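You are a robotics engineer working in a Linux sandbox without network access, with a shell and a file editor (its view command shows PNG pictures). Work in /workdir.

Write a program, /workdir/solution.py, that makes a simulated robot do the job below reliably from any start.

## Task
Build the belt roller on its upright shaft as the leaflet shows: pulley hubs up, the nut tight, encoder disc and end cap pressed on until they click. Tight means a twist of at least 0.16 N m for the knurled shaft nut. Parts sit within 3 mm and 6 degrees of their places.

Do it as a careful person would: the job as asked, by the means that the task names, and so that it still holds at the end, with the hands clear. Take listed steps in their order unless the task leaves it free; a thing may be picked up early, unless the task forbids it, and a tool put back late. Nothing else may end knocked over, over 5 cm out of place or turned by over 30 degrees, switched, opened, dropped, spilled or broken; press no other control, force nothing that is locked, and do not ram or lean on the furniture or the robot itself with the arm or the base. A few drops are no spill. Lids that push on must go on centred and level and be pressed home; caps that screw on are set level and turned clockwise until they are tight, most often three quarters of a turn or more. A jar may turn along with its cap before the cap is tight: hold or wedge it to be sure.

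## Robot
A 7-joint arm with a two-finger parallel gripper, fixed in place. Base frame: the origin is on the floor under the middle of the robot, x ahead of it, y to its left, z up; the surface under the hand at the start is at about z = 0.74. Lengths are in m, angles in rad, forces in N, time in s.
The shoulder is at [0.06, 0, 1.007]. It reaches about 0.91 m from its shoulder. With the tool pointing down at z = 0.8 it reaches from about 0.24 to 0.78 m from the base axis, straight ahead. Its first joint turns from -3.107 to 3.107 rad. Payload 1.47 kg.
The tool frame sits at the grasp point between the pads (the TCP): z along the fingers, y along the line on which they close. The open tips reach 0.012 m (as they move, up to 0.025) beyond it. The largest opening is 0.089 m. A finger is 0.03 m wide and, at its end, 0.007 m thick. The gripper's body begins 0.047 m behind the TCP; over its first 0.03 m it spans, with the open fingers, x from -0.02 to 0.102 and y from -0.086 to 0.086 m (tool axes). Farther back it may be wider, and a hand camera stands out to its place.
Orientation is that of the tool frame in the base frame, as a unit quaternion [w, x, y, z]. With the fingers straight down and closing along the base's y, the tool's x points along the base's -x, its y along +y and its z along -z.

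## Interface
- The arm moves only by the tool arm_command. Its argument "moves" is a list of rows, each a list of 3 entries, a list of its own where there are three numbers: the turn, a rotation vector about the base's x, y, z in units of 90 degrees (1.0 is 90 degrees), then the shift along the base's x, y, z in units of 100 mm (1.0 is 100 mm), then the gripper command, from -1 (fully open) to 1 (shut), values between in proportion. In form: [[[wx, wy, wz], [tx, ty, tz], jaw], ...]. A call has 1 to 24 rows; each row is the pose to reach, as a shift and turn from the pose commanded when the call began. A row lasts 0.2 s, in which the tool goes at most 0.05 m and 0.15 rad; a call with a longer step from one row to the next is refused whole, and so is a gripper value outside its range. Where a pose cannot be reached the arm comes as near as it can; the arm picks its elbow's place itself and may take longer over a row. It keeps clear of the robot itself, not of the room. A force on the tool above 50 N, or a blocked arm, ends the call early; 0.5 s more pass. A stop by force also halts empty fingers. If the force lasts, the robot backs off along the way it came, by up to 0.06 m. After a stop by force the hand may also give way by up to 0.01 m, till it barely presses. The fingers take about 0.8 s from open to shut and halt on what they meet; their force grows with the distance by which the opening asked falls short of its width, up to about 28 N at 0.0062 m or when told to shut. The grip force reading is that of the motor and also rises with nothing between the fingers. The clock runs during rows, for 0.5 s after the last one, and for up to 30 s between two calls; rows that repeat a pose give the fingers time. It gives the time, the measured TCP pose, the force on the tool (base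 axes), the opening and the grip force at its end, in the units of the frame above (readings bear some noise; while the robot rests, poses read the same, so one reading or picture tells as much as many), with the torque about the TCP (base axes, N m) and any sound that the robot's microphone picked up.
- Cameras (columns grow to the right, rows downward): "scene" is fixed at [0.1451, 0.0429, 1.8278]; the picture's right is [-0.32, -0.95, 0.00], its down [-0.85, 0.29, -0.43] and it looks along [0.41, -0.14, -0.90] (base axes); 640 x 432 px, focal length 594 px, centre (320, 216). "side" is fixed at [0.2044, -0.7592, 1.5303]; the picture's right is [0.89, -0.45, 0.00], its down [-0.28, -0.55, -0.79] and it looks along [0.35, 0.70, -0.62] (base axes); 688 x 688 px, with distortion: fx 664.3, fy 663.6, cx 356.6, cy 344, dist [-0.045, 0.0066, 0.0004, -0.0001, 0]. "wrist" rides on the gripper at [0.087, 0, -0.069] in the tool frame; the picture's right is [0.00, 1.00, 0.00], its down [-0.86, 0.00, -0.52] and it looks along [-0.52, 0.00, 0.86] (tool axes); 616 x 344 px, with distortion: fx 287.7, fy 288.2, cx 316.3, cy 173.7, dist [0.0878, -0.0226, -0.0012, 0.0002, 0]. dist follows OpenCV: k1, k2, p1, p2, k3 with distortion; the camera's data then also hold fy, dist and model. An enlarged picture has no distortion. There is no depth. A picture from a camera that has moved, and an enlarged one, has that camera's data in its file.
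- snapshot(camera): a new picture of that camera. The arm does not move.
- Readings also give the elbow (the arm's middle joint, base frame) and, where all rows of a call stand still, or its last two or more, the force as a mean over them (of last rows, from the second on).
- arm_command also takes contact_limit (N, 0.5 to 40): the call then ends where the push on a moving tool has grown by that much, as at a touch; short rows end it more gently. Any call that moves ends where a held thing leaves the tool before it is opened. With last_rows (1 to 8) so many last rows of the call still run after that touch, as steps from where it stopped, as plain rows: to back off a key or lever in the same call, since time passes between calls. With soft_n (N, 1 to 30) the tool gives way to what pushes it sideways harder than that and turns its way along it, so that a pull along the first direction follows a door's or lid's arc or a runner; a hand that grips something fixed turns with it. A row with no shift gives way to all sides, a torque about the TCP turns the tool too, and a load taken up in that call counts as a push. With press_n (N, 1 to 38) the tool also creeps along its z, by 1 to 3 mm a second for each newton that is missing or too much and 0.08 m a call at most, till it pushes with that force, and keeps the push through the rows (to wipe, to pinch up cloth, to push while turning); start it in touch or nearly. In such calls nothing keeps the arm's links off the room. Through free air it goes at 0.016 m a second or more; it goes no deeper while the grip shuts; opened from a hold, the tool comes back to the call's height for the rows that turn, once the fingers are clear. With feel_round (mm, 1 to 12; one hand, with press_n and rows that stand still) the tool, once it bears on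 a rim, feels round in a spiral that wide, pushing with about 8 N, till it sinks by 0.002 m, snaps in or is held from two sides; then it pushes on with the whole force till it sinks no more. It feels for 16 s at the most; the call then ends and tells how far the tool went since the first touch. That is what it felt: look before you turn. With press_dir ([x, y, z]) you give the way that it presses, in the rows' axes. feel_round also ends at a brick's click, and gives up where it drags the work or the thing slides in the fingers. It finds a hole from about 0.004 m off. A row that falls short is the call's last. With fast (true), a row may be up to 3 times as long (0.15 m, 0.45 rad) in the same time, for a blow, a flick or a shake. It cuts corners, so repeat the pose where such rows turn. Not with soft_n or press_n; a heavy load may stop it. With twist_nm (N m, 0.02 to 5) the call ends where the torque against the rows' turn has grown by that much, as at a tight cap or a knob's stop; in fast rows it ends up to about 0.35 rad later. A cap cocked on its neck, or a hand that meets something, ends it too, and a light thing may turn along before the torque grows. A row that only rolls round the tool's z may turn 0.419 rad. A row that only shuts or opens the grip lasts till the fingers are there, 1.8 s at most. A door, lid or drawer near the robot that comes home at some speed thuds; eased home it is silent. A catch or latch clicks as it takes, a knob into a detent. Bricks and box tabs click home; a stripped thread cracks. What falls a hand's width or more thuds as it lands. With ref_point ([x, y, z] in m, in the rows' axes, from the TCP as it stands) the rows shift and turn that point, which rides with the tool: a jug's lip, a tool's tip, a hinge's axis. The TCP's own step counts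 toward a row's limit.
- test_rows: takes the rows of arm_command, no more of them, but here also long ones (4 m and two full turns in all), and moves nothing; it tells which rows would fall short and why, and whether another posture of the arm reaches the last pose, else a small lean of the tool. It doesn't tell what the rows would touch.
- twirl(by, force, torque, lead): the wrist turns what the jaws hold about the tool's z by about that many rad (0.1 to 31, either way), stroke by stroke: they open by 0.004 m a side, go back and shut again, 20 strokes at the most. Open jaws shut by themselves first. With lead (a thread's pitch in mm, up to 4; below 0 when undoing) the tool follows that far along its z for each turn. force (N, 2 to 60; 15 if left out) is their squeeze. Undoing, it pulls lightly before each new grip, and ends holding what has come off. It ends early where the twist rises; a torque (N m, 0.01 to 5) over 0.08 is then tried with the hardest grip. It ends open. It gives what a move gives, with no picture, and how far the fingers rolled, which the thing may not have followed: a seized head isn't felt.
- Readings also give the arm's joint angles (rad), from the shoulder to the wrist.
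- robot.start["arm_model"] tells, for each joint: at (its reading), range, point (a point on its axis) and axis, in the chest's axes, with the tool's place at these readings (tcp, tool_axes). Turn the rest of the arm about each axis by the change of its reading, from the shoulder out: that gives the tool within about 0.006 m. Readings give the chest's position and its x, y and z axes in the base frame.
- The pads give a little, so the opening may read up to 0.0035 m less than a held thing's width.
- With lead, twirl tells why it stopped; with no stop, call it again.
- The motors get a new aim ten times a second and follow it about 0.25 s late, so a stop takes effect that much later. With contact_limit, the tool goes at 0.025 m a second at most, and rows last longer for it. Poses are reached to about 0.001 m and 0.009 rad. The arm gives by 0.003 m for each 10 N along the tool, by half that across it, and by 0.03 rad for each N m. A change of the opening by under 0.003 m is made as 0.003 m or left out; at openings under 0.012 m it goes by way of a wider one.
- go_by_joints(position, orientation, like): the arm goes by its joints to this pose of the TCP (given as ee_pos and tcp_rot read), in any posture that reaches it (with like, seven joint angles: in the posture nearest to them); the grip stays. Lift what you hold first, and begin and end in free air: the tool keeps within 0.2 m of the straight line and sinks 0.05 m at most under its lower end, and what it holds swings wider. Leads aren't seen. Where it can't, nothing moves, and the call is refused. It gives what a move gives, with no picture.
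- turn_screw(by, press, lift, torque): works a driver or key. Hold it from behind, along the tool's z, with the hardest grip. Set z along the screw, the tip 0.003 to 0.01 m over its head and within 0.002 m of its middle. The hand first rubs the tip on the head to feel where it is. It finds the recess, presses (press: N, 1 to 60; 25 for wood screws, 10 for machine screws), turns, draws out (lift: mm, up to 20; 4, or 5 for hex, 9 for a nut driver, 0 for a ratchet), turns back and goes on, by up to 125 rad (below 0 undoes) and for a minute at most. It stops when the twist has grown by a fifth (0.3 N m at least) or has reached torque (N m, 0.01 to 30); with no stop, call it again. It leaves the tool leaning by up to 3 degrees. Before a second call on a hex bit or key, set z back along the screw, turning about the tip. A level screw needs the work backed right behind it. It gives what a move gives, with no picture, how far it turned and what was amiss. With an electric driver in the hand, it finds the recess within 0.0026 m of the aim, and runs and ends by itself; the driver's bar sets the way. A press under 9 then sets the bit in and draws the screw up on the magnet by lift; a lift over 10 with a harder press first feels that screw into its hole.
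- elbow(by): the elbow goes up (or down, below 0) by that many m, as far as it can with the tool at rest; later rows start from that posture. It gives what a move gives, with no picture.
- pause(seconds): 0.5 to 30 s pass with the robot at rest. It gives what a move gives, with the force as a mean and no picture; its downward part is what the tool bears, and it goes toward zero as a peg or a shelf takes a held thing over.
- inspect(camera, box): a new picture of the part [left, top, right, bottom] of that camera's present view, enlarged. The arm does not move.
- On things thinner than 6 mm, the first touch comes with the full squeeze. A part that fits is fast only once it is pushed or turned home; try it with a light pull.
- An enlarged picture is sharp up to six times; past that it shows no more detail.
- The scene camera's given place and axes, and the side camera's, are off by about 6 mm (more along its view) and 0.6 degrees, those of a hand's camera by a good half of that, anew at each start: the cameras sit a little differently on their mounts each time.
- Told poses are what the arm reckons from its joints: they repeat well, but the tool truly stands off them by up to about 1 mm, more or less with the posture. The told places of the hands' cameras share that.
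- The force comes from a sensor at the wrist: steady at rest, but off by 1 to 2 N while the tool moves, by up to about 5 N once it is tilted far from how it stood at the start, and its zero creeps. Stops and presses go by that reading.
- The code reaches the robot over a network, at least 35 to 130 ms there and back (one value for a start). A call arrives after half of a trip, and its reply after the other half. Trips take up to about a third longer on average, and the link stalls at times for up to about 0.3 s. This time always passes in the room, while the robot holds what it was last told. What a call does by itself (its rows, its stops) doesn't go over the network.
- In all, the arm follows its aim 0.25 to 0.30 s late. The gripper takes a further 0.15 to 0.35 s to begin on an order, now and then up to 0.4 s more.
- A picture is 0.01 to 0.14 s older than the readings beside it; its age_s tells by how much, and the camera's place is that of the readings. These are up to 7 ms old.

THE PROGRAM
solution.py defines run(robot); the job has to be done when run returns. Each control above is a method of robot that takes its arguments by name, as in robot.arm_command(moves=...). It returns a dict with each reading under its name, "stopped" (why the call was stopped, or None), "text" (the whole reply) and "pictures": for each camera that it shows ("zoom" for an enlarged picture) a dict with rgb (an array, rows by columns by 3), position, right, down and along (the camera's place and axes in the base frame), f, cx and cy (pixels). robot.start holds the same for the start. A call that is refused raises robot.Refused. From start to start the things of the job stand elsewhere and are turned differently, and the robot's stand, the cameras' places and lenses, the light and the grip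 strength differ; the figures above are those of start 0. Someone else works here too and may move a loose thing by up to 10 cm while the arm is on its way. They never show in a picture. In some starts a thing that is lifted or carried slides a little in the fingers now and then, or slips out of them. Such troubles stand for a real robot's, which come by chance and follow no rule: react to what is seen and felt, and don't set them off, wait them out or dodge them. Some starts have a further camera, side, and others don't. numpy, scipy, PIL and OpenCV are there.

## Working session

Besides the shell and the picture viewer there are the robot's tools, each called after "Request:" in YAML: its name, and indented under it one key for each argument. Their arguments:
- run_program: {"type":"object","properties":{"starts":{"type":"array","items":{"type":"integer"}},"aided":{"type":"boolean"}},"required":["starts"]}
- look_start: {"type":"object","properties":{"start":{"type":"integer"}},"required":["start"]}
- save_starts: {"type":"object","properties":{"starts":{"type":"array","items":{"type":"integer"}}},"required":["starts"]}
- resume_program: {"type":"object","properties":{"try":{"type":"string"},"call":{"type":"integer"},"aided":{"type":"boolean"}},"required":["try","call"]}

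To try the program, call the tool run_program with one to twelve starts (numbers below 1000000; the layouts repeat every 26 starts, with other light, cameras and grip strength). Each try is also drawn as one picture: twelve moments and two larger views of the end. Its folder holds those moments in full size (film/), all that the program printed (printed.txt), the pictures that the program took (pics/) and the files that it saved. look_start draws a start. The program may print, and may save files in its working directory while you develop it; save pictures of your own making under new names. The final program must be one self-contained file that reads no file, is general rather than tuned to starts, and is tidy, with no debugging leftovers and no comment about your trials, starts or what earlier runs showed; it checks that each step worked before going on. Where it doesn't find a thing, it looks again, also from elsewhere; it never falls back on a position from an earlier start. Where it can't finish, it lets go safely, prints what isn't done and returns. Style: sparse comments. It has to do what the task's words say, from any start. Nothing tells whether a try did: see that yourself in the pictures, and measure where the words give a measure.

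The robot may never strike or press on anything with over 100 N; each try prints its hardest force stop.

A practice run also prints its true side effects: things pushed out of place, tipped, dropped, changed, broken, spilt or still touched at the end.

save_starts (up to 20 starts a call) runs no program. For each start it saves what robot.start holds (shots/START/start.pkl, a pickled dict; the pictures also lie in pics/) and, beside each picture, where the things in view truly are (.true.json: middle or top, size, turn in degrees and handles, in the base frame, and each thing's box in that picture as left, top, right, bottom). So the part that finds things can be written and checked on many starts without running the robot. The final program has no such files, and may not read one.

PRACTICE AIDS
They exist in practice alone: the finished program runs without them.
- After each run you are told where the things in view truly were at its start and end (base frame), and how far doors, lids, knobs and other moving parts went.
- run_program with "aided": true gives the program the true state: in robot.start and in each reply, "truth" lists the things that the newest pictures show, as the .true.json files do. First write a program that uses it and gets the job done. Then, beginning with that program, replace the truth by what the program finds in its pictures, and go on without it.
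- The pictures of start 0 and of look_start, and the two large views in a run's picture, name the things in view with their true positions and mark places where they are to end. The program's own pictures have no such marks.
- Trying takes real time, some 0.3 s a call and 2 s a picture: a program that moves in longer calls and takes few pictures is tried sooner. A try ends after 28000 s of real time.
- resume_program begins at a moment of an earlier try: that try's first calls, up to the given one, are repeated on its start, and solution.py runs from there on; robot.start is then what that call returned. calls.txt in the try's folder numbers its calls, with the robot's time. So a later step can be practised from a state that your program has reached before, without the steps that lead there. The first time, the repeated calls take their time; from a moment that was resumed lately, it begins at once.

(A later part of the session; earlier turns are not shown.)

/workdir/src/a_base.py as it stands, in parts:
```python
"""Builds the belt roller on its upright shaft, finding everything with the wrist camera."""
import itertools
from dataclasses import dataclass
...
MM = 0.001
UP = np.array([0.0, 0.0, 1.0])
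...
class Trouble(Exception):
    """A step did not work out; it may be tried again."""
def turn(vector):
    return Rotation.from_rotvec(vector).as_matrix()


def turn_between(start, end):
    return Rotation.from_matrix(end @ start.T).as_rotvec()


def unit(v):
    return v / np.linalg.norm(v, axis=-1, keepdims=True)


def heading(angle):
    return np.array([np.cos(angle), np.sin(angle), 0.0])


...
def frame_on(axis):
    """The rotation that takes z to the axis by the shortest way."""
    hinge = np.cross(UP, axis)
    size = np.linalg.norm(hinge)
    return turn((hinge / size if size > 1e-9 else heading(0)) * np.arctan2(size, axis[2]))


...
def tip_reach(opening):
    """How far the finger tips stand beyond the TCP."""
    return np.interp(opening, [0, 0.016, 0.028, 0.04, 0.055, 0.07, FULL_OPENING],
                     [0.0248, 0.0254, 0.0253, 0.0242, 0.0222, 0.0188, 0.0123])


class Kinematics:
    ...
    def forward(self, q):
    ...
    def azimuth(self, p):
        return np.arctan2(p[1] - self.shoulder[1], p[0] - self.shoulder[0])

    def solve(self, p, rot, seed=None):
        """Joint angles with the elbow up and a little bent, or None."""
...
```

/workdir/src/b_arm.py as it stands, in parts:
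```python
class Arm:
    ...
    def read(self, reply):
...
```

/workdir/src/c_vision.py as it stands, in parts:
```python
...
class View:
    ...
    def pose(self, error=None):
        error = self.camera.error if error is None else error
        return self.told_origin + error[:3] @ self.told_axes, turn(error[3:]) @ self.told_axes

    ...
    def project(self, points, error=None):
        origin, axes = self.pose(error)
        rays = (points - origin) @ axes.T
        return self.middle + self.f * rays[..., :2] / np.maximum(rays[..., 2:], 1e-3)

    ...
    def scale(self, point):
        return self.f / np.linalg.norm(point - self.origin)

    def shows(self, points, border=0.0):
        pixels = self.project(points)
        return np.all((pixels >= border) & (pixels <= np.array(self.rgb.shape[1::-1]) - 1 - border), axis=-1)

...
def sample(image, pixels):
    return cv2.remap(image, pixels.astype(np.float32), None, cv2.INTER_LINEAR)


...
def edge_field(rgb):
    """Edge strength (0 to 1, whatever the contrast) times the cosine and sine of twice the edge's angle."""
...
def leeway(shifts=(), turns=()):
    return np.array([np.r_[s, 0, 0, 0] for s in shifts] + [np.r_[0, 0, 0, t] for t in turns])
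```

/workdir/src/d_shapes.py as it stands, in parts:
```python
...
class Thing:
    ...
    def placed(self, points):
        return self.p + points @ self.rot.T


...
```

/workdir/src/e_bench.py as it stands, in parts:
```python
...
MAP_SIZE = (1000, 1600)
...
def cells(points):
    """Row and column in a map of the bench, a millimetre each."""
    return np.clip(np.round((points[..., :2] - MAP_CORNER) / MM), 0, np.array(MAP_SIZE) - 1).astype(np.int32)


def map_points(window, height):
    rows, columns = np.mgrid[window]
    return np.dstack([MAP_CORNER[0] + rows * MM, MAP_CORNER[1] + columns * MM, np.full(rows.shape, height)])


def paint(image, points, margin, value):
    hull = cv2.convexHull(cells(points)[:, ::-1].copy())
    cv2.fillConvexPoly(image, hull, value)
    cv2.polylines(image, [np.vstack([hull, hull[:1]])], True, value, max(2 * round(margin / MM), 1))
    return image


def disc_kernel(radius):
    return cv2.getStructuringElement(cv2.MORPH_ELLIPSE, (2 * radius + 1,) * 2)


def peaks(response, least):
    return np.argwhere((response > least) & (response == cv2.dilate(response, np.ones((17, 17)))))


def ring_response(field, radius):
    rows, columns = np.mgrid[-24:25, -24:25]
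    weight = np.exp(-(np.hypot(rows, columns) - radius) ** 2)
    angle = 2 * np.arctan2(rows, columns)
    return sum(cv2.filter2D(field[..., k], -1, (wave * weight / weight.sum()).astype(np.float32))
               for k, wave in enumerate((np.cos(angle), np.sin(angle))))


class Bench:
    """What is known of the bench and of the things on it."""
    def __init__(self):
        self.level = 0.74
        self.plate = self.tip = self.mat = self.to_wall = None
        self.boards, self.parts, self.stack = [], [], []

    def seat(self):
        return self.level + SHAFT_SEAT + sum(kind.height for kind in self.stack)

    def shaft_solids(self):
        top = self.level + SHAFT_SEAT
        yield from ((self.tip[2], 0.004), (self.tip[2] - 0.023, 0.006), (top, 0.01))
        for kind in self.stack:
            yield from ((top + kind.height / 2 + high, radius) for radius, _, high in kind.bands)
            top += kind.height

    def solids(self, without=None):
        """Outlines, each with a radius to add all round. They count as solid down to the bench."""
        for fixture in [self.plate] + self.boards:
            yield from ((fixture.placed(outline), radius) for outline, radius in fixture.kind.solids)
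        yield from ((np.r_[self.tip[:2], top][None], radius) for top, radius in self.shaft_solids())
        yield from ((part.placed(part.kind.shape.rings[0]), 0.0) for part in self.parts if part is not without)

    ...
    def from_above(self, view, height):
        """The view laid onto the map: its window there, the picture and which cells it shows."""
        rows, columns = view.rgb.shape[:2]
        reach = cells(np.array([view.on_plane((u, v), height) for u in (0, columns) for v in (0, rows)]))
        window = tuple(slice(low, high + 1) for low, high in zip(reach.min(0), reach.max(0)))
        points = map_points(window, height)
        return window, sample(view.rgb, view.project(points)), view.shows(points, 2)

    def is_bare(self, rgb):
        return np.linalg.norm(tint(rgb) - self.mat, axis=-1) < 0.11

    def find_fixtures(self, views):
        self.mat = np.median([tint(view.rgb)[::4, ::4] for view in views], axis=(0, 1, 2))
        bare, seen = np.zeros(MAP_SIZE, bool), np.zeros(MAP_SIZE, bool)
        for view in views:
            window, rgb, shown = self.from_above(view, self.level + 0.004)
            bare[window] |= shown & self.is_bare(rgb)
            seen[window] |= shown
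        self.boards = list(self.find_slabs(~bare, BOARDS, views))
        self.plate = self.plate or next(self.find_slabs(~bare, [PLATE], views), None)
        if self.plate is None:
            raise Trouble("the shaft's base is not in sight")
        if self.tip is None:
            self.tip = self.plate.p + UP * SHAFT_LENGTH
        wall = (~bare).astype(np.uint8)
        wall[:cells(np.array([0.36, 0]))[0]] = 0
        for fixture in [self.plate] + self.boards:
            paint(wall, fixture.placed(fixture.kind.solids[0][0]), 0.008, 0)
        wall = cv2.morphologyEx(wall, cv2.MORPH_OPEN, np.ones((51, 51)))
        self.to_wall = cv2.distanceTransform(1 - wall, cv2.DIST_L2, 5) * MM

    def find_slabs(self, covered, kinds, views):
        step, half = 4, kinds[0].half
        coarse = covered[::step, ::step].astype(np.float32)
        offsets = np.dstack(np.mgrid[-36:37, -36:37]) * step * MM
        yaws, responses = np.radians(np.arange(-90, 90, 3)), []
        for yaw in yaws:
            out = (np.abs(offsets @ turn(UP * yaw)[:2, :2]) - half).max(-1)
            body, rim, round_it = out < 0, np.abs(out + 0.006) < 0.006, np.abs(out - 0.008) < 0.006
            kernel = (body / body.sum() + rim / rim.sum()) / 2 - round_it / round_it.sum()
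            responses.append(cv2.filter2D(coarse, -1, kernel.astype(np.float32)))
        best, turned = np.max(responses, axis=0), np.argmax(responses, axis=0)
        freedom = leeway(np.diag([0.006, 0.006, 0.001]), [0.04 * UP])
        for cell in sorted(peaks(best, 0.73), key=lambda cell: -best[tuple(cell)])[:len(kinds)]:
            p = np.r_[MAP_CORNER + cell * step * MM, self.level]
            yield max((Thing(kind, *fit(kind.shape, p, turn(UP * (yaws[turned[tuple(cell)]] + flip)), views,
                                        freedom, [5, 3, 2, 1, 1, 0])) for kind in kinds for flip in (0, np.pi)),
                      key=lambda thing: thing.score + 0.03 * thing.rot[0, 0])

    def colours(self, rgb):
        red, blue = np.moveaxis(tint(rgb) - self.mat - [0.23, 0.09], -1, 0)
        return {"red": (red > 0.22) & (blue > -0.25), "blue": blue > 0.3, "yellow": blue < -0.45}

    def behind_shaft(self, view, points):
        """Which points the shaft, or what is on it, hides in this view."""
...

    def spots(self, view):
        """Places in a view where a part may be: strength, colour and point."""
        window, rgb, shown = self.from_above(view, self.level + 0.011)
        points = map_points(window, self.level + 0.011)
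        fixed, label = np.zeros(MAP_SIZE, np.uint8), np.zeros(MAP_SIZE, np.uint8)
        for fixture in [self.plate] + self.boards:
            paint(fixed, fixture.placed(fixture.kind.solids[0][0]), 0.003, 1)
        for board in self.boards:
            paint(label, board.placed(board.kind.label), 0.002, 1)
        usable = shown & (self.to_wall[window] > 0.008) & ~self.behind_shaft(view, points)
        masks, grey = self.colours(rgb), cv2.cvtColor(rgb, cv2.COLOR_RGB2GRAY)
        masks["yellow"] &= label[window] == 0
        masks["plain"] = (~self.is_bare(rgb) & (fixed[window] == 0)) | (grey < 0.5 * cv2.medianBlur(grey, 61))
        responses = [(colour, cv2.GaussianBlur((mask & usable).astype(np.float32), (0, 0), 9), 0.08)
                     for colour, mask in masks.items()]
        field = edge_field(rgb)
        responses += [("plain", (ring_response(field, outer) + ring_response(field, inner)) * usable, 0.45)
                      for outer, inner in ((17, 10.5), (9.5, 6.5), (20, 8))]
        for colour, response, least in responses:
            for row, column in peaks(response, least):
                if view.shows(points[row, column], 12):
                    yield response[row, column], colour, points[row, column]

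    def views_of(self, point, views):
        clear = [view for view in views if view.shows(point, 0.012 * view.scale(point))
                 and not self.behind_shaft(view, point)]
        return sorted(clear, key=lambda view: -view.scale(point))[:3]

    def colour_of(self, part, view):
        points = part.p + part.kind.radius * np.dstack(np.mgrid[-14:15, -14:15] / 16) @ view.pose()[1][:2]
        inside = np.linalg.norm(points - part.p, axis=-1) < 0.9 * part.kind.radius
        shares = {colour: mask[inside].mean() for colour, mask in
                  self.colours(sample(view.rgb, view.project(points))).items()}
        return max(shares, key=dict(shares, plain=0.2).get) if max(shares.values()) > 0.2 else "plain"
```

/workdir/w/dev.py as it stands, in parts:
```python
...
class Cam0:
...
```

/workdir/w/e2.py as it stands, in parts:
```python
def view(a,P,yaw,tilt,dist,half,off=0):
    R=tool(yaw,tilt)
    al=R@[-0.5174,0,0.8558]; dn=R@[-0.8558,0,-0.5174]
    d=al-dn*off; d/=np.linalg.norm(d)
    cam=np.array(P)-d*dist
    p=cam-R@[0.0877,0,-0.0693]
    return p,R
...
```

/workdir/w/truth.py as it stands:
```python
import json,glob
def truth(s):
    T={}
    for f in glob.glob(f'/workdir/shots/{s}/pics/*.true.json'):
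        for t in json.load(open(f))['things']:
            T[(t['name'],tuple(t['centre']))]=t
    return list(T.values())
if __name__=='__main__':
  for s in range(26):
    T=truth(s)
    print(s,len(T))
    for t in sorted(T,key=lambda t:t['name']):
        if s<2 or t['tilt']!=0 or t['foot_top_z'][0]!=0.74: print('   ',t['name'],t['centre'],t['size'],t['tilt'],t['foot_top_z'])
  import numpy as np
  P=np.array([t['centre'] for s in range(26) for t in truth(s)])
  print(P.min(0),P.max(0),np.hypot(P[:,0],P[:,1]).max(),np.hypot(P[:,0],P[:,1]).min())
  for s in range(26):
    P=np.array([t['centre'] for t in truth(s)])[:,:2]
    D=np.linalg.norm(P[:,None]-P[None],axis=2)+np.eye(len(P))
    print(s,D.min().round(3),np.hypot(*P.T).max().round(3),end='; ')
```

View /workdir/w/a.png

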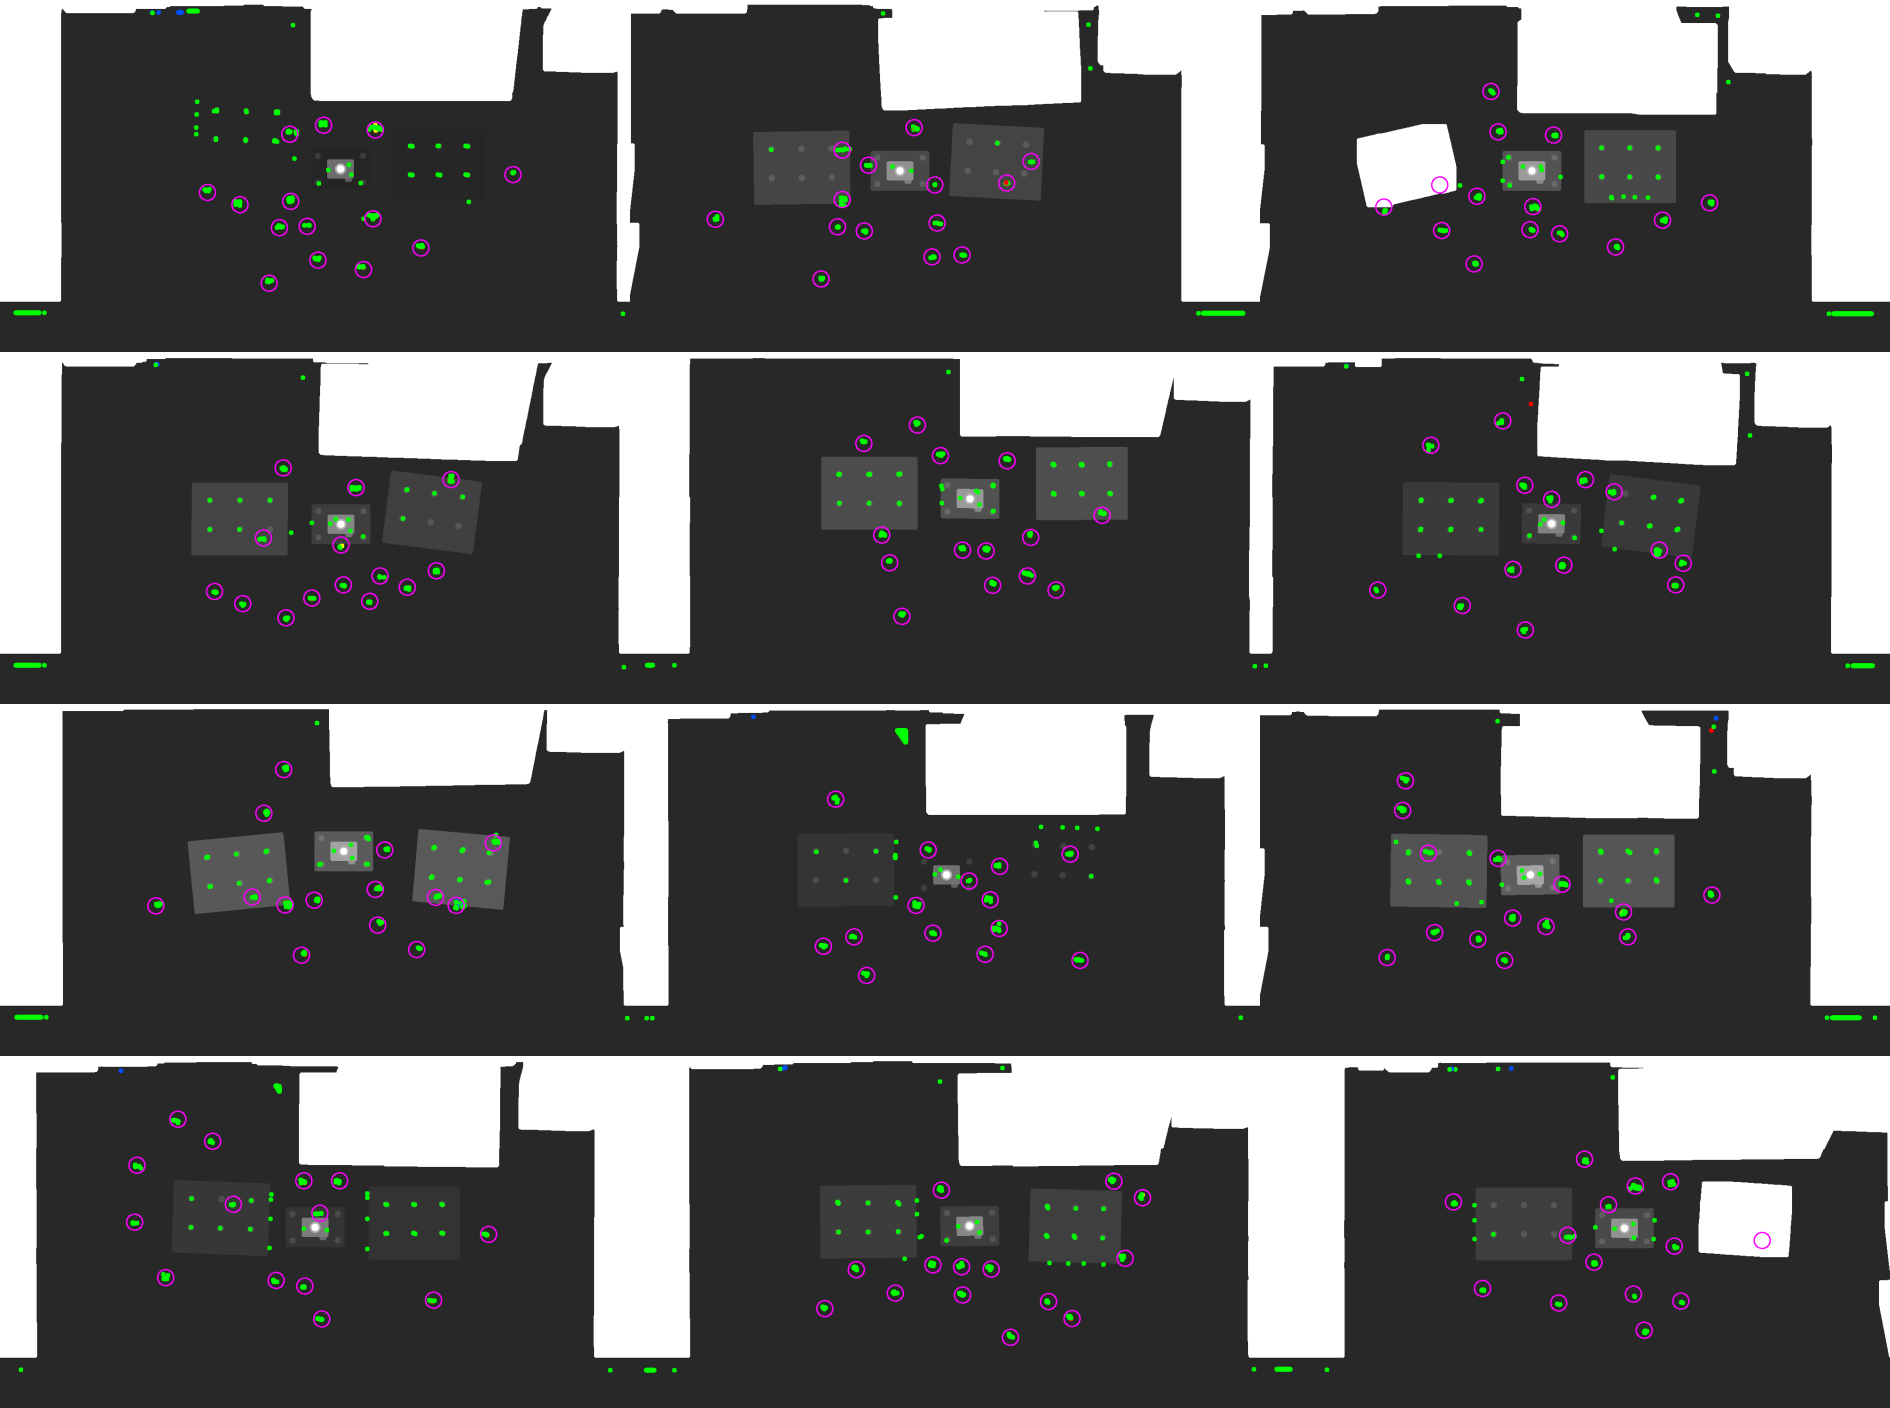

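```bash
cd /workdir && python - <<'EOF'
s=open('src/e_bench.py').read()
s=s.replace('''def disc_kernel(radius):
    return cv2.getStructuringElement(cv2.MORPH_ELLIPSE, (2 * radius + 1,) * 2)


def peaks(response, least):
    return np.argwhere((response > least) & (response == cv2.dilate(response, np.ones((17, 17)))))
''','''def peaks(response, least, apart):
    """Cells of the highest responses, strongest first."""
    response = response.copy()
    while response.max() > least:
        row, column = np.unravel_index(response.argmax(), response.shape)
        yield np.array([row, column])
        cv2.circle(response, (int(column), int(row)), apart, 0, -1)
''')
s=s.replace('''        wall[:cells(np.array([0.36, 0]))[0]] = 0
''','''        first = cells(np.array([0.36, 0]))[0]
        wall[:first] = wall[first]
''')
s=s.replace('''        wall = cv2.morphologyEx(wall, cv2.MORPH_OPEN, np.ones((51, 51)))
''','''        wall[:first] = cv2.morphologyEx(wall, cv2.MORPH_OPEN, np.ones((51, 51)))[first + 26]
        wall = cv2.morphologyEx(wall, cv2.MORPH_OPEN, np.ones((51, 51)))
        self.room = cv2.distanceTransform(bare.astype(np.uint8), cv2.DIST_L2, 5) * MM
''').replace('''        first = cells(np.array([0.36, 0]))[0]
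        wall[:first] = wall[first]
''','''        first = cells(np.array([0.36, 0]))[0]
''')
s=s.replace("bare, seen = np.zeros(MAP_SIZE, bool), np.zeros(MAP_SIZE, bool)","bare = np.zeros(MAP_SIZE, bool)").replace("            seen[window] |= shown\n","")
s=s.replace("self.plate = self.tip = self.mat = self.to_wall = None","self.plate = self.tip = self.mat = self.room = self.to_wall = None")
s=s.replace("freedom = leeway(np.diag([0.006, 0.006, 0.001]), [0.04 * UP])","freedom = leeway(0.006 * np.eye(3)[:2], [0.04 * UP])")
s=s.replace("for cell in sorted(peaks(best, 0.73), key=lambda cell: -best[tuple(cell)])[:len(kinds)]:","for cell in itertools.islice(peaks(best, 0.73, 30), len(kinds)):")
a=s.index('    def spots(self'); 
s=s[:a]+'''    def spots(self, view):
        """Places in a view where a part may be, with the colour seen there."""
        window, rgb, shown = self.from_above(view, self.level + 0.011)
        points = map_points(window, self.level + 0.011)
        fixed, label, studs = (np.zeros(MAP_SIZE, np.uint8) for _ in range(3))
        for fixture in [self.plate] + self.boards:
            paint(fixed, fixture.placed(fixture.kind.solids[0][0]), 0.004, 1)
            for outline, radius in fixture.kind.solids[1:]:
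                paint(studs, fixture.placed(outline), radius, 1)
        for board in self.boards:
            paint(label, board.placed(board.kind.label), 0.002, 1)
        usable = shown & (self.to_wall[window] > 0.008) & (studs[window] == 0) & ~self.behind_shaft(view, points)
        masks, grey = self.colours(rgb), cv2.cvtColor(rgb, cv2.COLOR_RGB2GRAY)
        masks["yellow"] &= label[window] == 0
        masks["plain"] = (~self.is_bare(rgb) & (fixed[window] == 0)) | (grey < 0.5 * cv2.medianBlur(grey, 61))
        responses = [(colour, cv2.GaussianBlur((mask & usable).astype(np.float32), (0, 0), 9), 0.08)
                     for colour, mask in masks.items()]
        field = edge_field(rgb)
        responses += [("plain", (ring_response(field, outer) + ring_response(field, inner)) * usable, 0.5)
                      for outer, inner in ((17, 10.5), (9.5, 6.5), (20, 8))]
        for colour, response, least in responses:
            highest = response == cv2.dilate(response, np.ones((9, 9)))
            for row, column in itertools.islice(peaks(response * highest, least, 12), 30):
                if view.shows(points[row, column], 12) and points[row, column, 0] < 0.93:
                    yield colour, points[row, column]

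    def views_of(self, point, views):
        clear = [view for view in views if view.shows(point, 0.012 * view.scale(point))
                 and not self.behind_shaft(view, point)]
        return sorted(clear, key=lambda view: -view.scale(point))[:3]

    def colour_at(self, point, radius, view):
        offsets = np.dstack(np.mgrid[-14:15, -14:15]) / 14
        masks = self.colours(sample(view.rgb, view.project(point + radius * offsets @ view.pose()[1][:2])))
        shares = {colour: mask[np.linalg.norm(offsets, axis=-1) < 1].mean() for colour, mask in masks.items()}
        return max(shares, key=shares.get) if max(shares.values()) > 0.2 else "plain"

    def support(self, point):
        for fixture in [self.plate] + self.boards:
            if np.all(np.abs((point - fixture.p) @ fixture.rot)[:2] < fixture.kind.half):
                return self.level + fixture.kind.top
        return self.level
'''
open('src/e_bench.py','w').write(s)
EOF
cat > src/f_plan.py <<'EOF'


JAW_GAP = 0.0045
PAD_HALF = 0.0155
QUIET_FALL = 0.07


def box(xs, ys, zs, spacing):
    """Points on the faces of a box given in mm."""
    steps = [np.linspace(a, b, int(np.ceil(abs(b - a) / spacing)) + 1) for a, b in (xs, ys, zs)]
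    grid = np.stack(np.meshgrid(*steps, indexing="ij"), -1)
    inner = np.zeros(grid.shape[:3], bool)
    inner[1:-1, 1:-1, 1:-1] = True
    return grid[~inner] * MM


def mirrored(points):
    return np.vstack([points, points * [1, -1, 1]])


BODY = np.vstack([
    box((-20, 28), (-52, 52), (-72, -47), 9), box((-37, 37), (-52, 52), (-150, -80), 11),
    box((-56, -37), (-16, 16), (-120, -83), 9), box((-10, 10), (-62, -42), (-172, -155), 10),
    box((-12.5, 12.5), (-12.5, 12.5), (-12.5, 12.5), 7) @ turn([0, -0.545, 0]).T + [0.093, 0, -0.083],
    box((0, 58), (-5, 5), (-5, 5), 8) @ turn([0, -0.6, 0]).T + [0.037, 0, -0.123]])
FLANGE = np.outer(np.arange(-0.29, -0.15, 0.02), UP)


def finger(narrow, wide):
    """One finger's pad, back and knuckle, over the range of openings."""
    tip, inner, outer = max(tip_reach(narrow), tip_reach(wide)) / MM, narrow / MM / 2, wide / MM / 2
    knuckle = [box((-14, 14), (outer + 10 + out, outer + 10 + out), (tip - 44 - 0.7 * out,) * 2, 7)
               for out in range(0, 40, 7)]
    return (box((-15.5, 15.5), (inner, outer + 7), (tip - 40, tip), 6.3),
            box((-9, 9), (outer + 7, outer + 13), (tip - 50, tip - 9), 7), np.vstack(knuckle))


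def hand(narrow, wide):
    """The hand as groups of points, each with the room it needs beside and below it."""
    pad, back, knuckle = finger(narrow, wide)
    return [(mirrored(np.vstack([pad, back])), 0.002, 0.0007),
            (np.vstack([mirrored(knuckle), BODY]), 0.006, 0.006), (FLANGE, 0.05, 0.045)]


@dataclass
class Grip:
    p: np.ndarray
    rot: np.ndarray
    width: float
    held: Thing
    direct: bool


def pad_places(lean, kind, band):
    """Where a part's middle may lie between the pads, with its axis at this lean, and what each place costs."""
    radius, low, high = band
    tip, up = tip_reach(2 * radius), np.array([np.sin(lean), -np.cos(lean)])
    middles = np.dstack(np.meshgrid(np.arange(-13, 14) * 0.0015, tip + np.arange(-20, 8) * 0.0007)).reshape(-1, 2)
    touch = middles[:, None] + np.linspace(low - high, high - low, 41)[:, None] / 2 * up
    overlap = (high - low) * np.min([np.mean((np.abs(touch[..., 0] + dx) < PAD_HALF) & (touch[..., 1] + dz < tip), 1)
                                     for dx, dz in ((0.001, 0), (-0.001, 0), (0, 0.0005))], axis=0)
    places = middles - up * (low + high) / 2
    keep = overlap > min(0.003, 0.8 * (high - low))
    if radius < kind.radius:
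        pad_corners = np.array([[x, z] for x in (-PAD_HALF, PAD_HALF) for z in (tip, tip - 0.04)])
        keep &= (pad_corners @ up).min() - places @ up > low + 0.0006
    costs = 700 * np.maximum(0.0065 - overlap, 0) + 10 * np.abs(middles[:, 0]) + 40 * (tip - middles[:, 1])
    order = np.flatnonzero(keep)[np.argsort(costs[keep])]
    return np.insert(places[order], 1, 0, axis=1), costs[order]


class Planner:
    """Plans against a height map of the bench, so that whatever is clear stays clear on the way straight up."""

    def __init__(self, bench, model, without=None):
        self.bench, self.model, self.without = bench, model, without
        self.maps = {}

    def heights(self, points, margin):
        if margin not in self.maps:
            self.maps[margin] = self.bench.heights(margin, self.without)
        at = cells(points)
        return self.maps[margin][at[..., 0], at[..., 1]]

    def lift(self, groups, p, rot, extra=0.0):
        """How far the tool has to rise from each of these poses to be clear."""
        needs = []
        for points, margin, headroom in groups:
            points = p[..., None, :] + points @ np.swapaxes(rot, -1, -2)
            needs.append((self.heights(points, margin + extra) + headroom - points[..., 2]).max(-1))
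        return np.max(needs, axis=0)

    def posture(self, p, rot, seed=None):
        """Joint angles that reach the pose with wrist and forearm clear, or None."""
        q = self.model.solve(p, rot, seed)
        if q is None:
            return None
        _, _, joints, axes = self.model.forward(q)
        links = np.vstack([np.linspace(joints[5], joints[3], 10) + side * axes[5] for side in (-0.05, 0, 0.05)])
        return q if np.all(self.heights(links, 0.05) + 0.045 < links[:, 2]) else None

    def crossing(self, start, goal, groups):
        """Poses for going up, across and down from one pose to another."""
        spin = turn_between(start[1], goal[1])
        travel = np.linalg.norm((goal[0] - start[0])[:2]) + 0.15 * np.linalg.norm(spin)
        shares = np.linspace(0, 1, int(travel / 0.008) + 2)
        places, rots = start[0] + np.outer(shares, goal[0] - start[0]), turn(np.outer(shares, spin)) @ start[1]
        lifts = self.lift(groups, places, rots)
        between = np.minimum(shares, 1 - shares) * travel > 0.03
        if between.any():
            lifts[between] = self.lift(groups, places[between], rots[between], 0.008)
        lowest = self.lift([(groups[0][0], 0.002, 0.0)], places * [0, 0, 1] + [0.3, 0, 0], rots)
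        height = np.max(places[:, 2] + np.maximum(lifts + 0.012, lowest + 0.04))
        return [(np.r_[p[:2], max(p[2], height)], rot) for p, rot in (start, goal)] + [goal]

    def can_follow(self, q, start, poses):
        for (a, a_rot), (b, b_rot) in zip([start] + poses, poses):
            spin = turn_between(a_rot, b_rot)
            count = int(np.ceil(np.linalg.norm(b - a) / 0.04 + np.linalg.norm(spin) / 0.25))
            for share in np.arange(1, count + 1) / max(count, 1):
                before, q = q, self.posture(a + share * (b - a), turn(share * spin) @ a_rot, q)
                if q is None or np.abs(q - before).max() > 0.9:
                    return None
        return q

    def route(self, q, start, goal, groups, carrying):
        """Poses that lead to the goal, and the posture there. What is carried is kept low."""
        level, tip = self.bench.level, self.bench.tip
        direct = self.crossing(start, goal, groups)
        end = None if carrying and direct[0][0][2] > level + 0.12 else self.can_follow(q, start, direct)
        if end is not None:
            return direct, end
        spots = [goal[0] + radius * heading(a) for radius in (0.07, 0.12) for a in np.arange(12) * np.pi / 6]
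        spots += [np.array([x, tip[1] + y, 0]) for x in (0.42, 0.53) for y in (-0.3, -0.15, 0, 0.15, 0.3)]
        spots += [start[0] + 0.08 * heading(a) for a in np.arange(6) * np.pi / 3]
        options = [direct]
        for spot in spots:
            ahead = np.arctan2(*start[1][1::-1, 1]) + np.pi / 2
            square = turn(UP * (self.model.azimuth(spot) - ahead)) @ start[1]
            for rot in (goal[1], start[1], square):
                via = (np.r_[spot[:2], level if carrying else min(start[0][2], goal[0][2])], rot)
                first, second = self.crossing(start, via, groups)[:2], self.crossing(via, goal, groups)
                options.append(first + second)

        def cost(poses):
            places = np.array([start[0]] + [p for p, _ in poses])
            steps, above = np.diff(places, axis=0), (places[1:, 2] + places[:-1, 2]) / 2 - level
            spins = sum(np.linalg.norm(turn_between(a[1], b[1])) * (1 + 8 * carrying * (b[0][2] - level))
                        for a, b in zip([start] + poses, poses))
            return np.linalg.norm(steps, axis=1) @ (1 + 20 * carrying * above) + 0.08 * spins

        for poses in sorted(options, key=cost):
            end = self.can_follow(q, start, poses)
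            if end is not None:
                return poses, end
        raise Trouble("no way leads there")

    def threadings(self, held, width):
        """Ways to bring a held part down the shaft, best first: cost, tool rotation, the part's lowest height."""
        tip, half = self.bench.tip, held.kind.height / 2
        seat = np.r_[tip[:2], self.bench.rest_for(held.kind) + half]
        upright = frame_on(held.axis).T
        ahead = self.model.azimuth(tip) - np.arctan2(*upright[1::-1, 1]) - np.pi / 2
        yaws = np.radians(np.arange(-150, 151, 15))
        rots = turn(np.outer(ahead + yaws, UP)) @ upright
        lifts = np.maximum(self.lift(hand(width, width + 2 * JAW_GAP), seat - rots @ held.p, rots), 0)
        lean = np.arccos(-held.axis[2])
        costs = (np.where(lifts > QUIET_FALL, 3 + 50 * (lifts - QUIET_FALL), 0) + 5 * lifts + 1.2 * lean ** 2
                 + 0.4 * np.abs(np.abs(yaws) - min(2 * lean, 1.0)))
        for k in np.argsort(costs):
            low = seat + UP * lifts[k]
            if lifts[k] < 0.003 or low[2] + half < tip[2] - 0.03:
                q = self.posture(tip + UP * (half + 0.025) - rots[k] @ held.p, rots[k])
                if q is not None and self.posture(low - rots[k] @ held.p, rots[k], q) is not None:
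                    yield costs[k], rots[k], low[2]

    def settings(self, held, width):
        """Ways to set a held part down on free bench, upright or else on its side: cost, TCP, tool rotation."""
        spot, groups = self.bench.free_spot(self.without), hand(width, width + 2 * JAW_GAP)
        upright = frame_on(held.axis).T
        for cost, base in [(0, upright)] + [(6, turn(upright[:, 1] * a) @ upright) for a in (-np.pi / 2, np.pi / 2)]:
            ahead = self.model.azimuth(spot) - np.arctan2(*base[1::-1, 1]) - np.pi / 2
            for yaw in np.radians([0, 45, -45, 90, -90, 135, -135]):
                rot = turn(UP * (ahead + yaw)) @ base
                p = spot - rot @ held.p * [1, 1, 0] - UP * (held.placed(held.kind.shape.rings[0]) @ rot[2]).min()
                lift = max(self.lift(groups, p, rot), 0)
                if lift < 0.002 and self.posture(p, rot) is not None:
                    yield cost, p + UP * lift, rot

    def grips(self, part):
        """Grips on a part, best first. A direct one goes on to the shaft, any other to the bench first."""
        kind, queue, count = part.kind, [], itertools.count()
        places = functools.cache(lambda lean, band: pad_places(lean, kind, kind.bands[band]))

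        def held_at(place, lean):
            return Thing(kind, place, turn([0, np.pi - lean, 0]))

        @functools.cache
        def onward(lean, band, index):
            held, width = held_at(places(lean, band)[0][index], lean), 2 * kind.bands[band][0]
            ways = [(cost, True) for cost, *_ in itertools.islice(self.threadings(held, width), 1)]
            if not ways or ways[0][0] > 7:
                ways += [(cost + 7, False) for cost, *_ in itertools.islice(self.settings(held, width), 1)]
            return min(ways, default=(np.inf, False))

        for axis in [part.axis, -part.axis][:1 + kind.two_faced]:
            level = unit(np.cross(UP, axis)) if abs(axis[2]) < 0.999 else unit(np.cross(heading(0), axis))
            for around, lean in itertools.product(np.radians(np.arange(0, 360, 15)), LEANS):
                y = turn(axis * around) @ level
                z = turn(y * -lean) @ -axis
                rot = np.c_[np.cross(y, z), y, z]
                if z[2] < -0.45 and abs(y[2]) < 0.65:
                    aside = np.angle(np.exp(1j * (np.arctan2(y[1], y[0]) + np.pi / 2 - self.model.azimuth(part.p))))
                    cost = 0.25 * aside ** 2 + 2 * abs(y[2]) + 0.5 * (1 + z[2])
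                    for band in range(len(kind.bands)):
                        if len(places(lean, band)[1]):
                            least = places(lean, band)[1][0] + 2 * (len(kind.bands) - 1 - band)
                            queue.append((cost + least + onward(lean, band, 0)[0], next(count), (rot, lean, band)))
        heapq.heapify(queue)
        while queue and queue[0][0] < np.inf:
            cost, _, entry = heapq.heappop(queue)
            if isinstance(entry, Grip):
                yield entry
                continue
            rot, lean, band = entry
            (offsets, costs), width = places(lean, band), 2 * kind.bands[band][0]
            groups, spots = hand(width, width + 2 * JAW_GAP), part.p - offsets @ rot.T
            clear = np.flatnonzero(self.lift(groups[:1], spots, rot) <= 0)[:12]
            clear = clear[self.lift(groups[1:], spots[clear], rot) <= 0] if len(clear) else clear
            if len(clear):
                cramped = self.lift(groups, spots[clear], rot, 0.003) > 0
                k = clear[np.argmin(costs[clear] + 1.5 * cramped)]
                q = self.posture(spots[k], rot)
                if q is not None and self.posture(spots[k] + 0.045 * UP, rot, q) is not None:
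                    further, direct = onward(lean, band, k)
                    cost += np.min(costs[clear] + 1.5 * cramped) - costs[0] + further - onward(lean, band, 0)[0]
                    grip = Grip(spots[k], rot, width, held_at(offsets[k], lean), direct)
                    heapq.heappush(queue, (cost, next(count), grip))
EOF
sed -i 's/^import itertools/import functools\nimport heapq\nimport itertools/' src/a_base.py
sed -i 's/^QUIET_FALL = 0.07/QUIET_FALL = 0.07\nLEANS = np.radians([-165, -150, -135, -125, -105, -90, -75, -55, -35, -20, -10, 0, 10, 20, 30, 38, 45, 53, 60, 75,\n                    90, 105, 125, 135, 150, 165, 180])/' src/f_plan.py
python - <<'EOF'
s=open('/workdir/src/e_bench.py').read()
s=s.replace('''    def seat(self):
        return self.level + SHAFT_SEAT + sum(kind.height for kind in self.stack)
''','''    def seat(self):
        return self.level + SHAFT_SEAT + sum(kind.height for kind in self.stack)

    def rest_for(self, kind):
        """The height at which the next part comes to rest, before it is screwed or pressed home."""
        return self.seat() + {NUT: 0.0105, DISC: 0.0035, CAP: 0.0025}.get(kind, 0)

    def free_spot(self, without=None):
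        points = map_points(np.s_[280:480:5, 0:1600:5], self.level)
        room = np.minimum(self.room[280:480:5, ::5], self.to_wall[280:480:5, ::5] - 0.1)
        for part in self.parts:
            if part is not without:
                room = np.minimum(room, np.linalg.norm(points - part.p, axis=-1) - part.kind.radius)
        worth = np.minimum(room, 0.06) - 0.05 * np.linalg.norm(points - [0.5, self.tip[1], self.level], axis=-1)
        return points[np.unravel_index(worth.argmax(), worth.shape)]
''')
open('/workdir/src/e_bench.py','w').write(s)
EOF
cat > w/t11.py <<'EOF'
exec(open('w/dev.py').read())
import sys
NAMES={'ball bearing':BEARING,'short spacer':SHORT,'long spacer':LONG,'belt pulley':PULLEY,'knurled shaft nut':NUT,'encoder disc':DISC,'shaft end cap':CAP}
model=Kinematics(pickle.load(open('shots/0/start.pkl','rb')))
for s in map(int,sys.argv[1:]):
    L=[View(p,Cam0()) for p in pickle.load(open(f'runs/021_start{s}/log.pkl','rb'))]
    for v in L: v.rgb=v.rgb[:-14]
    b=Bench(); b.find_fixtures(L)
    b.parts=[Thing(NAMES[t['name']],np.array(t['centre']),np.eye(3)) for t in truth(s%26) if t['tilt']==0]
    for t in b.parts: t.p[2]=b.support(t.p)+t.kind.height/2
    for kind in ORDER:
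        for part in [t for t in b.parts if t.kind is kind][:1]:
            t0=time.time(); pl=Planner(b,model,part)
            g=next(pl.grips(part),None); t1=time.time()
            if g is None: print(s,kind.name,part.p,'NONE'); b.parts.remove(part); continue
            out=''
            if g.direct:
                c,rot,low=next(pl.threadings(g.held,g.width))
                grp=hand(g.width,g.width)
                goal=(b.tip+UP*(kind.height/2+0.015)-rot@g.held.p,rot)
                try:
                    poses,q=pl.route(model.solve(g.p,g.rot),(g.p,g.rot),goal,grp,True); out=str([round(float(p[2]),2) for p,_ in poses])
                except Trouble: out='NO ROUTE'
                out+=f' yaw {np.degrees(np.arctan2(rot[1,1],rot[0,1]))+90:.0f} fall {1000*(low-kind.height/2-b.rest_for(kind)):.0f}'
            print(s,kind.name,part.p.round(3),f'lean {np.degrees(np.arctan2(g.held.axis[0],-g.held.axis[2])):.0f} yaw {np.degrees(np.arctan2(g.rot[1,1],g.rot[0,1]))+90:.0f} w {g.width*1000:.0f}',(g.held.p*1000).round(1),g.direct,out,f'{t1-t0:.1f}s {time.time()-t1:.1f}s')
            b.parts.remove(part)
        b.stack.append(kind)
EOF
python w/t11.py 52 73
```

```text
52 bearing [ 0.472 -0.226  0.744] lean -35 yaw -30 w 28 [-12.    0.   23.9] True [0.81, 0.81, 1.0, 1.0, 1.0] yaw 70 fall 8 0.8s 1.2s
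52 short spacer [0.518 0.016 0.745] lean -35 yaw 0 w 19 [-12.    0.   23.3] True [0.81, 0.81, 0.82, 1.0, 1.0] yaw 70 fall 6 0.3s 0.9s
52 pulley [0.59  0.228 0.748] lean -35 yaw 30 w 34 [-11.    0.   19.1] True [0.81, 0.81, 1.01, 1.01, 1.0] yaw -80 fall 0 0.3s 1.3s
52 pulley [ 0.446 -0.007  0.748] lean 30 yaw 0 w 34 [12.2  0.  18.9] True [0.81, 0.81, 0.88, 1.0, 1.0] yaw -65 fall 38 0.3s 0.9s
52 pulley [0.714 0.053 0.756] lean 0 yaw 0 w 21 [ 0.   0.  27.5] True [0.81, 0.81, 1.0, 1.02, 1.02] yaw -5 fall 64 0.2s 0.6s
52 long spacer [ 0.628 -0.422  0.751] lean 0 yaw -30 w 21 [ 0.   0.  28.9] True [0.81, 0.81, 1.0, 1.02, 1.02] yaw -5 fall 44 0.2s 1.0s
52 pulley [0.564 0.159 0.748] lean 0 yaw 15 w 21 [ 0.   0.  27.5] True [0.81, 0.81, 1.0, 1.02, 1.02] yaw -5 fall 26 0.2s 0.7s
52 pulley [ 0.534 -0.124  0.748] lean 0 yaw -15 w 21 [ 0.   0.  27.5] True [0.9, 0.9, 0.94, 1.02, 1.02] yaw -5 fall 10 0.2s 0.5s
52 pulley [0.397 0.097 0.748] lean 0 yaw 15 w 21 [ 0.   0.  27.5] True [0.81, 0.81, 1.0, 1.02, 1.02] yaw -5 fall 0 0.2s 0.8s
52 short spacer [ 0.733 -0.019  0.745] lean -35 yaw -45 w 19 [-12.    0.   23.3] True [0.96, 0.96, 1.0, 1.0, 1.0] yaw -80 fall 2 0.8s 1.0s
52 bearing [ 0.426 -0.104  0.744] lean 0 yaw -15 w 28 [ 0.   0.  22.5] True [0.9, 0.9, 0.94, 1.01, 1.01] yaw -5 fall 0 0.6s 0.6s
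52 nut [ 0.723 -0.129  0.746] lean -10 yaw 60 w 30 [ 3.   0.  23.7] True [0.89, 0.89, 1.0, 1.01, 1.01] yaw 10 fall 0 0.5s 0.8s
52 encoder disc [0.515 0.075 0.746] lean 0 yaw 15 w 16 [ 0.   0.  23.2] True [0.81, 0.81, 1.0, 1.01, 1.01] yaw -5 fall 0 0.2s 0.6s
52 end cap [0.571 0.051 0.747] lean 0 yaw 0 w 16 [ 0.   0.  22.6] True [0.94, 0.94, 1.0, 1.01, 1.01] yaw -5 fall 0 0.1s 0.5s
73 bearing [ 0.62  -0.37   0.744] lean -35 yaw -30 w 28 [-12.    0.   23.9] True [0.81, 0.81, 1.01, 1.01, 1.0] yaw 60 fall 8 0.7s 1.3s
73 short spacer [ 0.734 -0.053  0.745] lean -55 yaw 30 w 19 [-12.    0.   23.3] True [0.81, 0.81, 1.0, 1.0, 0.99] yaw -75 fall 14 0.5s 1.0s
73 pulley [0.528 0.317 0.748] lean -35 yaw 30 w 34 [-11.    0.   19.1] True [0.81, 0.81, 0.82, 1.0, 1.0] yaw 60 fall 0 0.2s 1.1s
73 pulley [0.646 0.383 0.748] lean -35 yaw 30 w 34 [-11.    0.   19.1] True [0.81, 0.81, 0.83, 1.0, 1.0] yaw 60 fall 0 0.2s 1.2s
73 pulley [0.767 0.378 0.748] lean -20 yaw 30 w 21 [12.   0.  28.7] True [0.81, 0.81, 1.0, 1.02, 1.02] yaw 45 fall 59 0.3s 1.1s
73 long spacer [ 0.665 -0.011  0.761] NONE
73 pulley [0.522 0.082 0.748] lean 0 yaw 15 w 21 [ 0.   0.  27.5] True [0.81, 0.81, 1.0, 1.02, 1.02] yaw -0 fall 26 0.2s 0.5s
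73 pulley [0.818 0.217 0.748] lean -20 yaw 15 w 34 [-13.2   0.   18. ] True [0.81, 0.81, 1.0, 1.0, 1.0] yaw -45 fall 0 0.4s 1.1s
73 pulley [0.684 0.173 0.756] lean 0 yaw 15 w 21 [ 0.   0.  27.5] True [0.83, 0.83, 1.0, 1.02, 1.02] yaw -0 fall 0 0.2s 0.7s
73 short spacer [ 0.44  -0.015  0.745] lean 0 yaw 0 w 19 [ 0.   0.  22.6] True [0.9, 0.9, 0.95, 1.01, 1.01] yaw -0 fall 0 0.2s 0.6s
73 bearing [ 0.48  -0.253  0.744] lean 0 yaw -30 w 28 [ 0.   0.  22.5] True [0.81, 0.81, 1.0, 1.01, 1.01] yaw -0 fall 0 0.6s 0.8s
73 nut [0.734 0.023 0.746] lean 20 yaw 120 w 30 [ 3.   0.  23.7] True [0.9, 0.9, 1.0, 1.01, 1.01] yaw -45 fall 0 1.0s 1.2s
73 encoder disc [0.865 0.291 0.746] lean -55 yaw 15 w 40 [-12.7   0.   20.2] True [0.81, 0.81, 0.99, 0.99, 0.99] yaw -75 fall 0 1.2s 1.5s
73 end cap [0.51  0.021 0.747] lean 0 yaw 15 w 16 [ 0.   0.  22.6] True [0.92, 0.92, 0.99, 1.01, 1.01] yaw -0 fall 0 0.1s 0.6s
```

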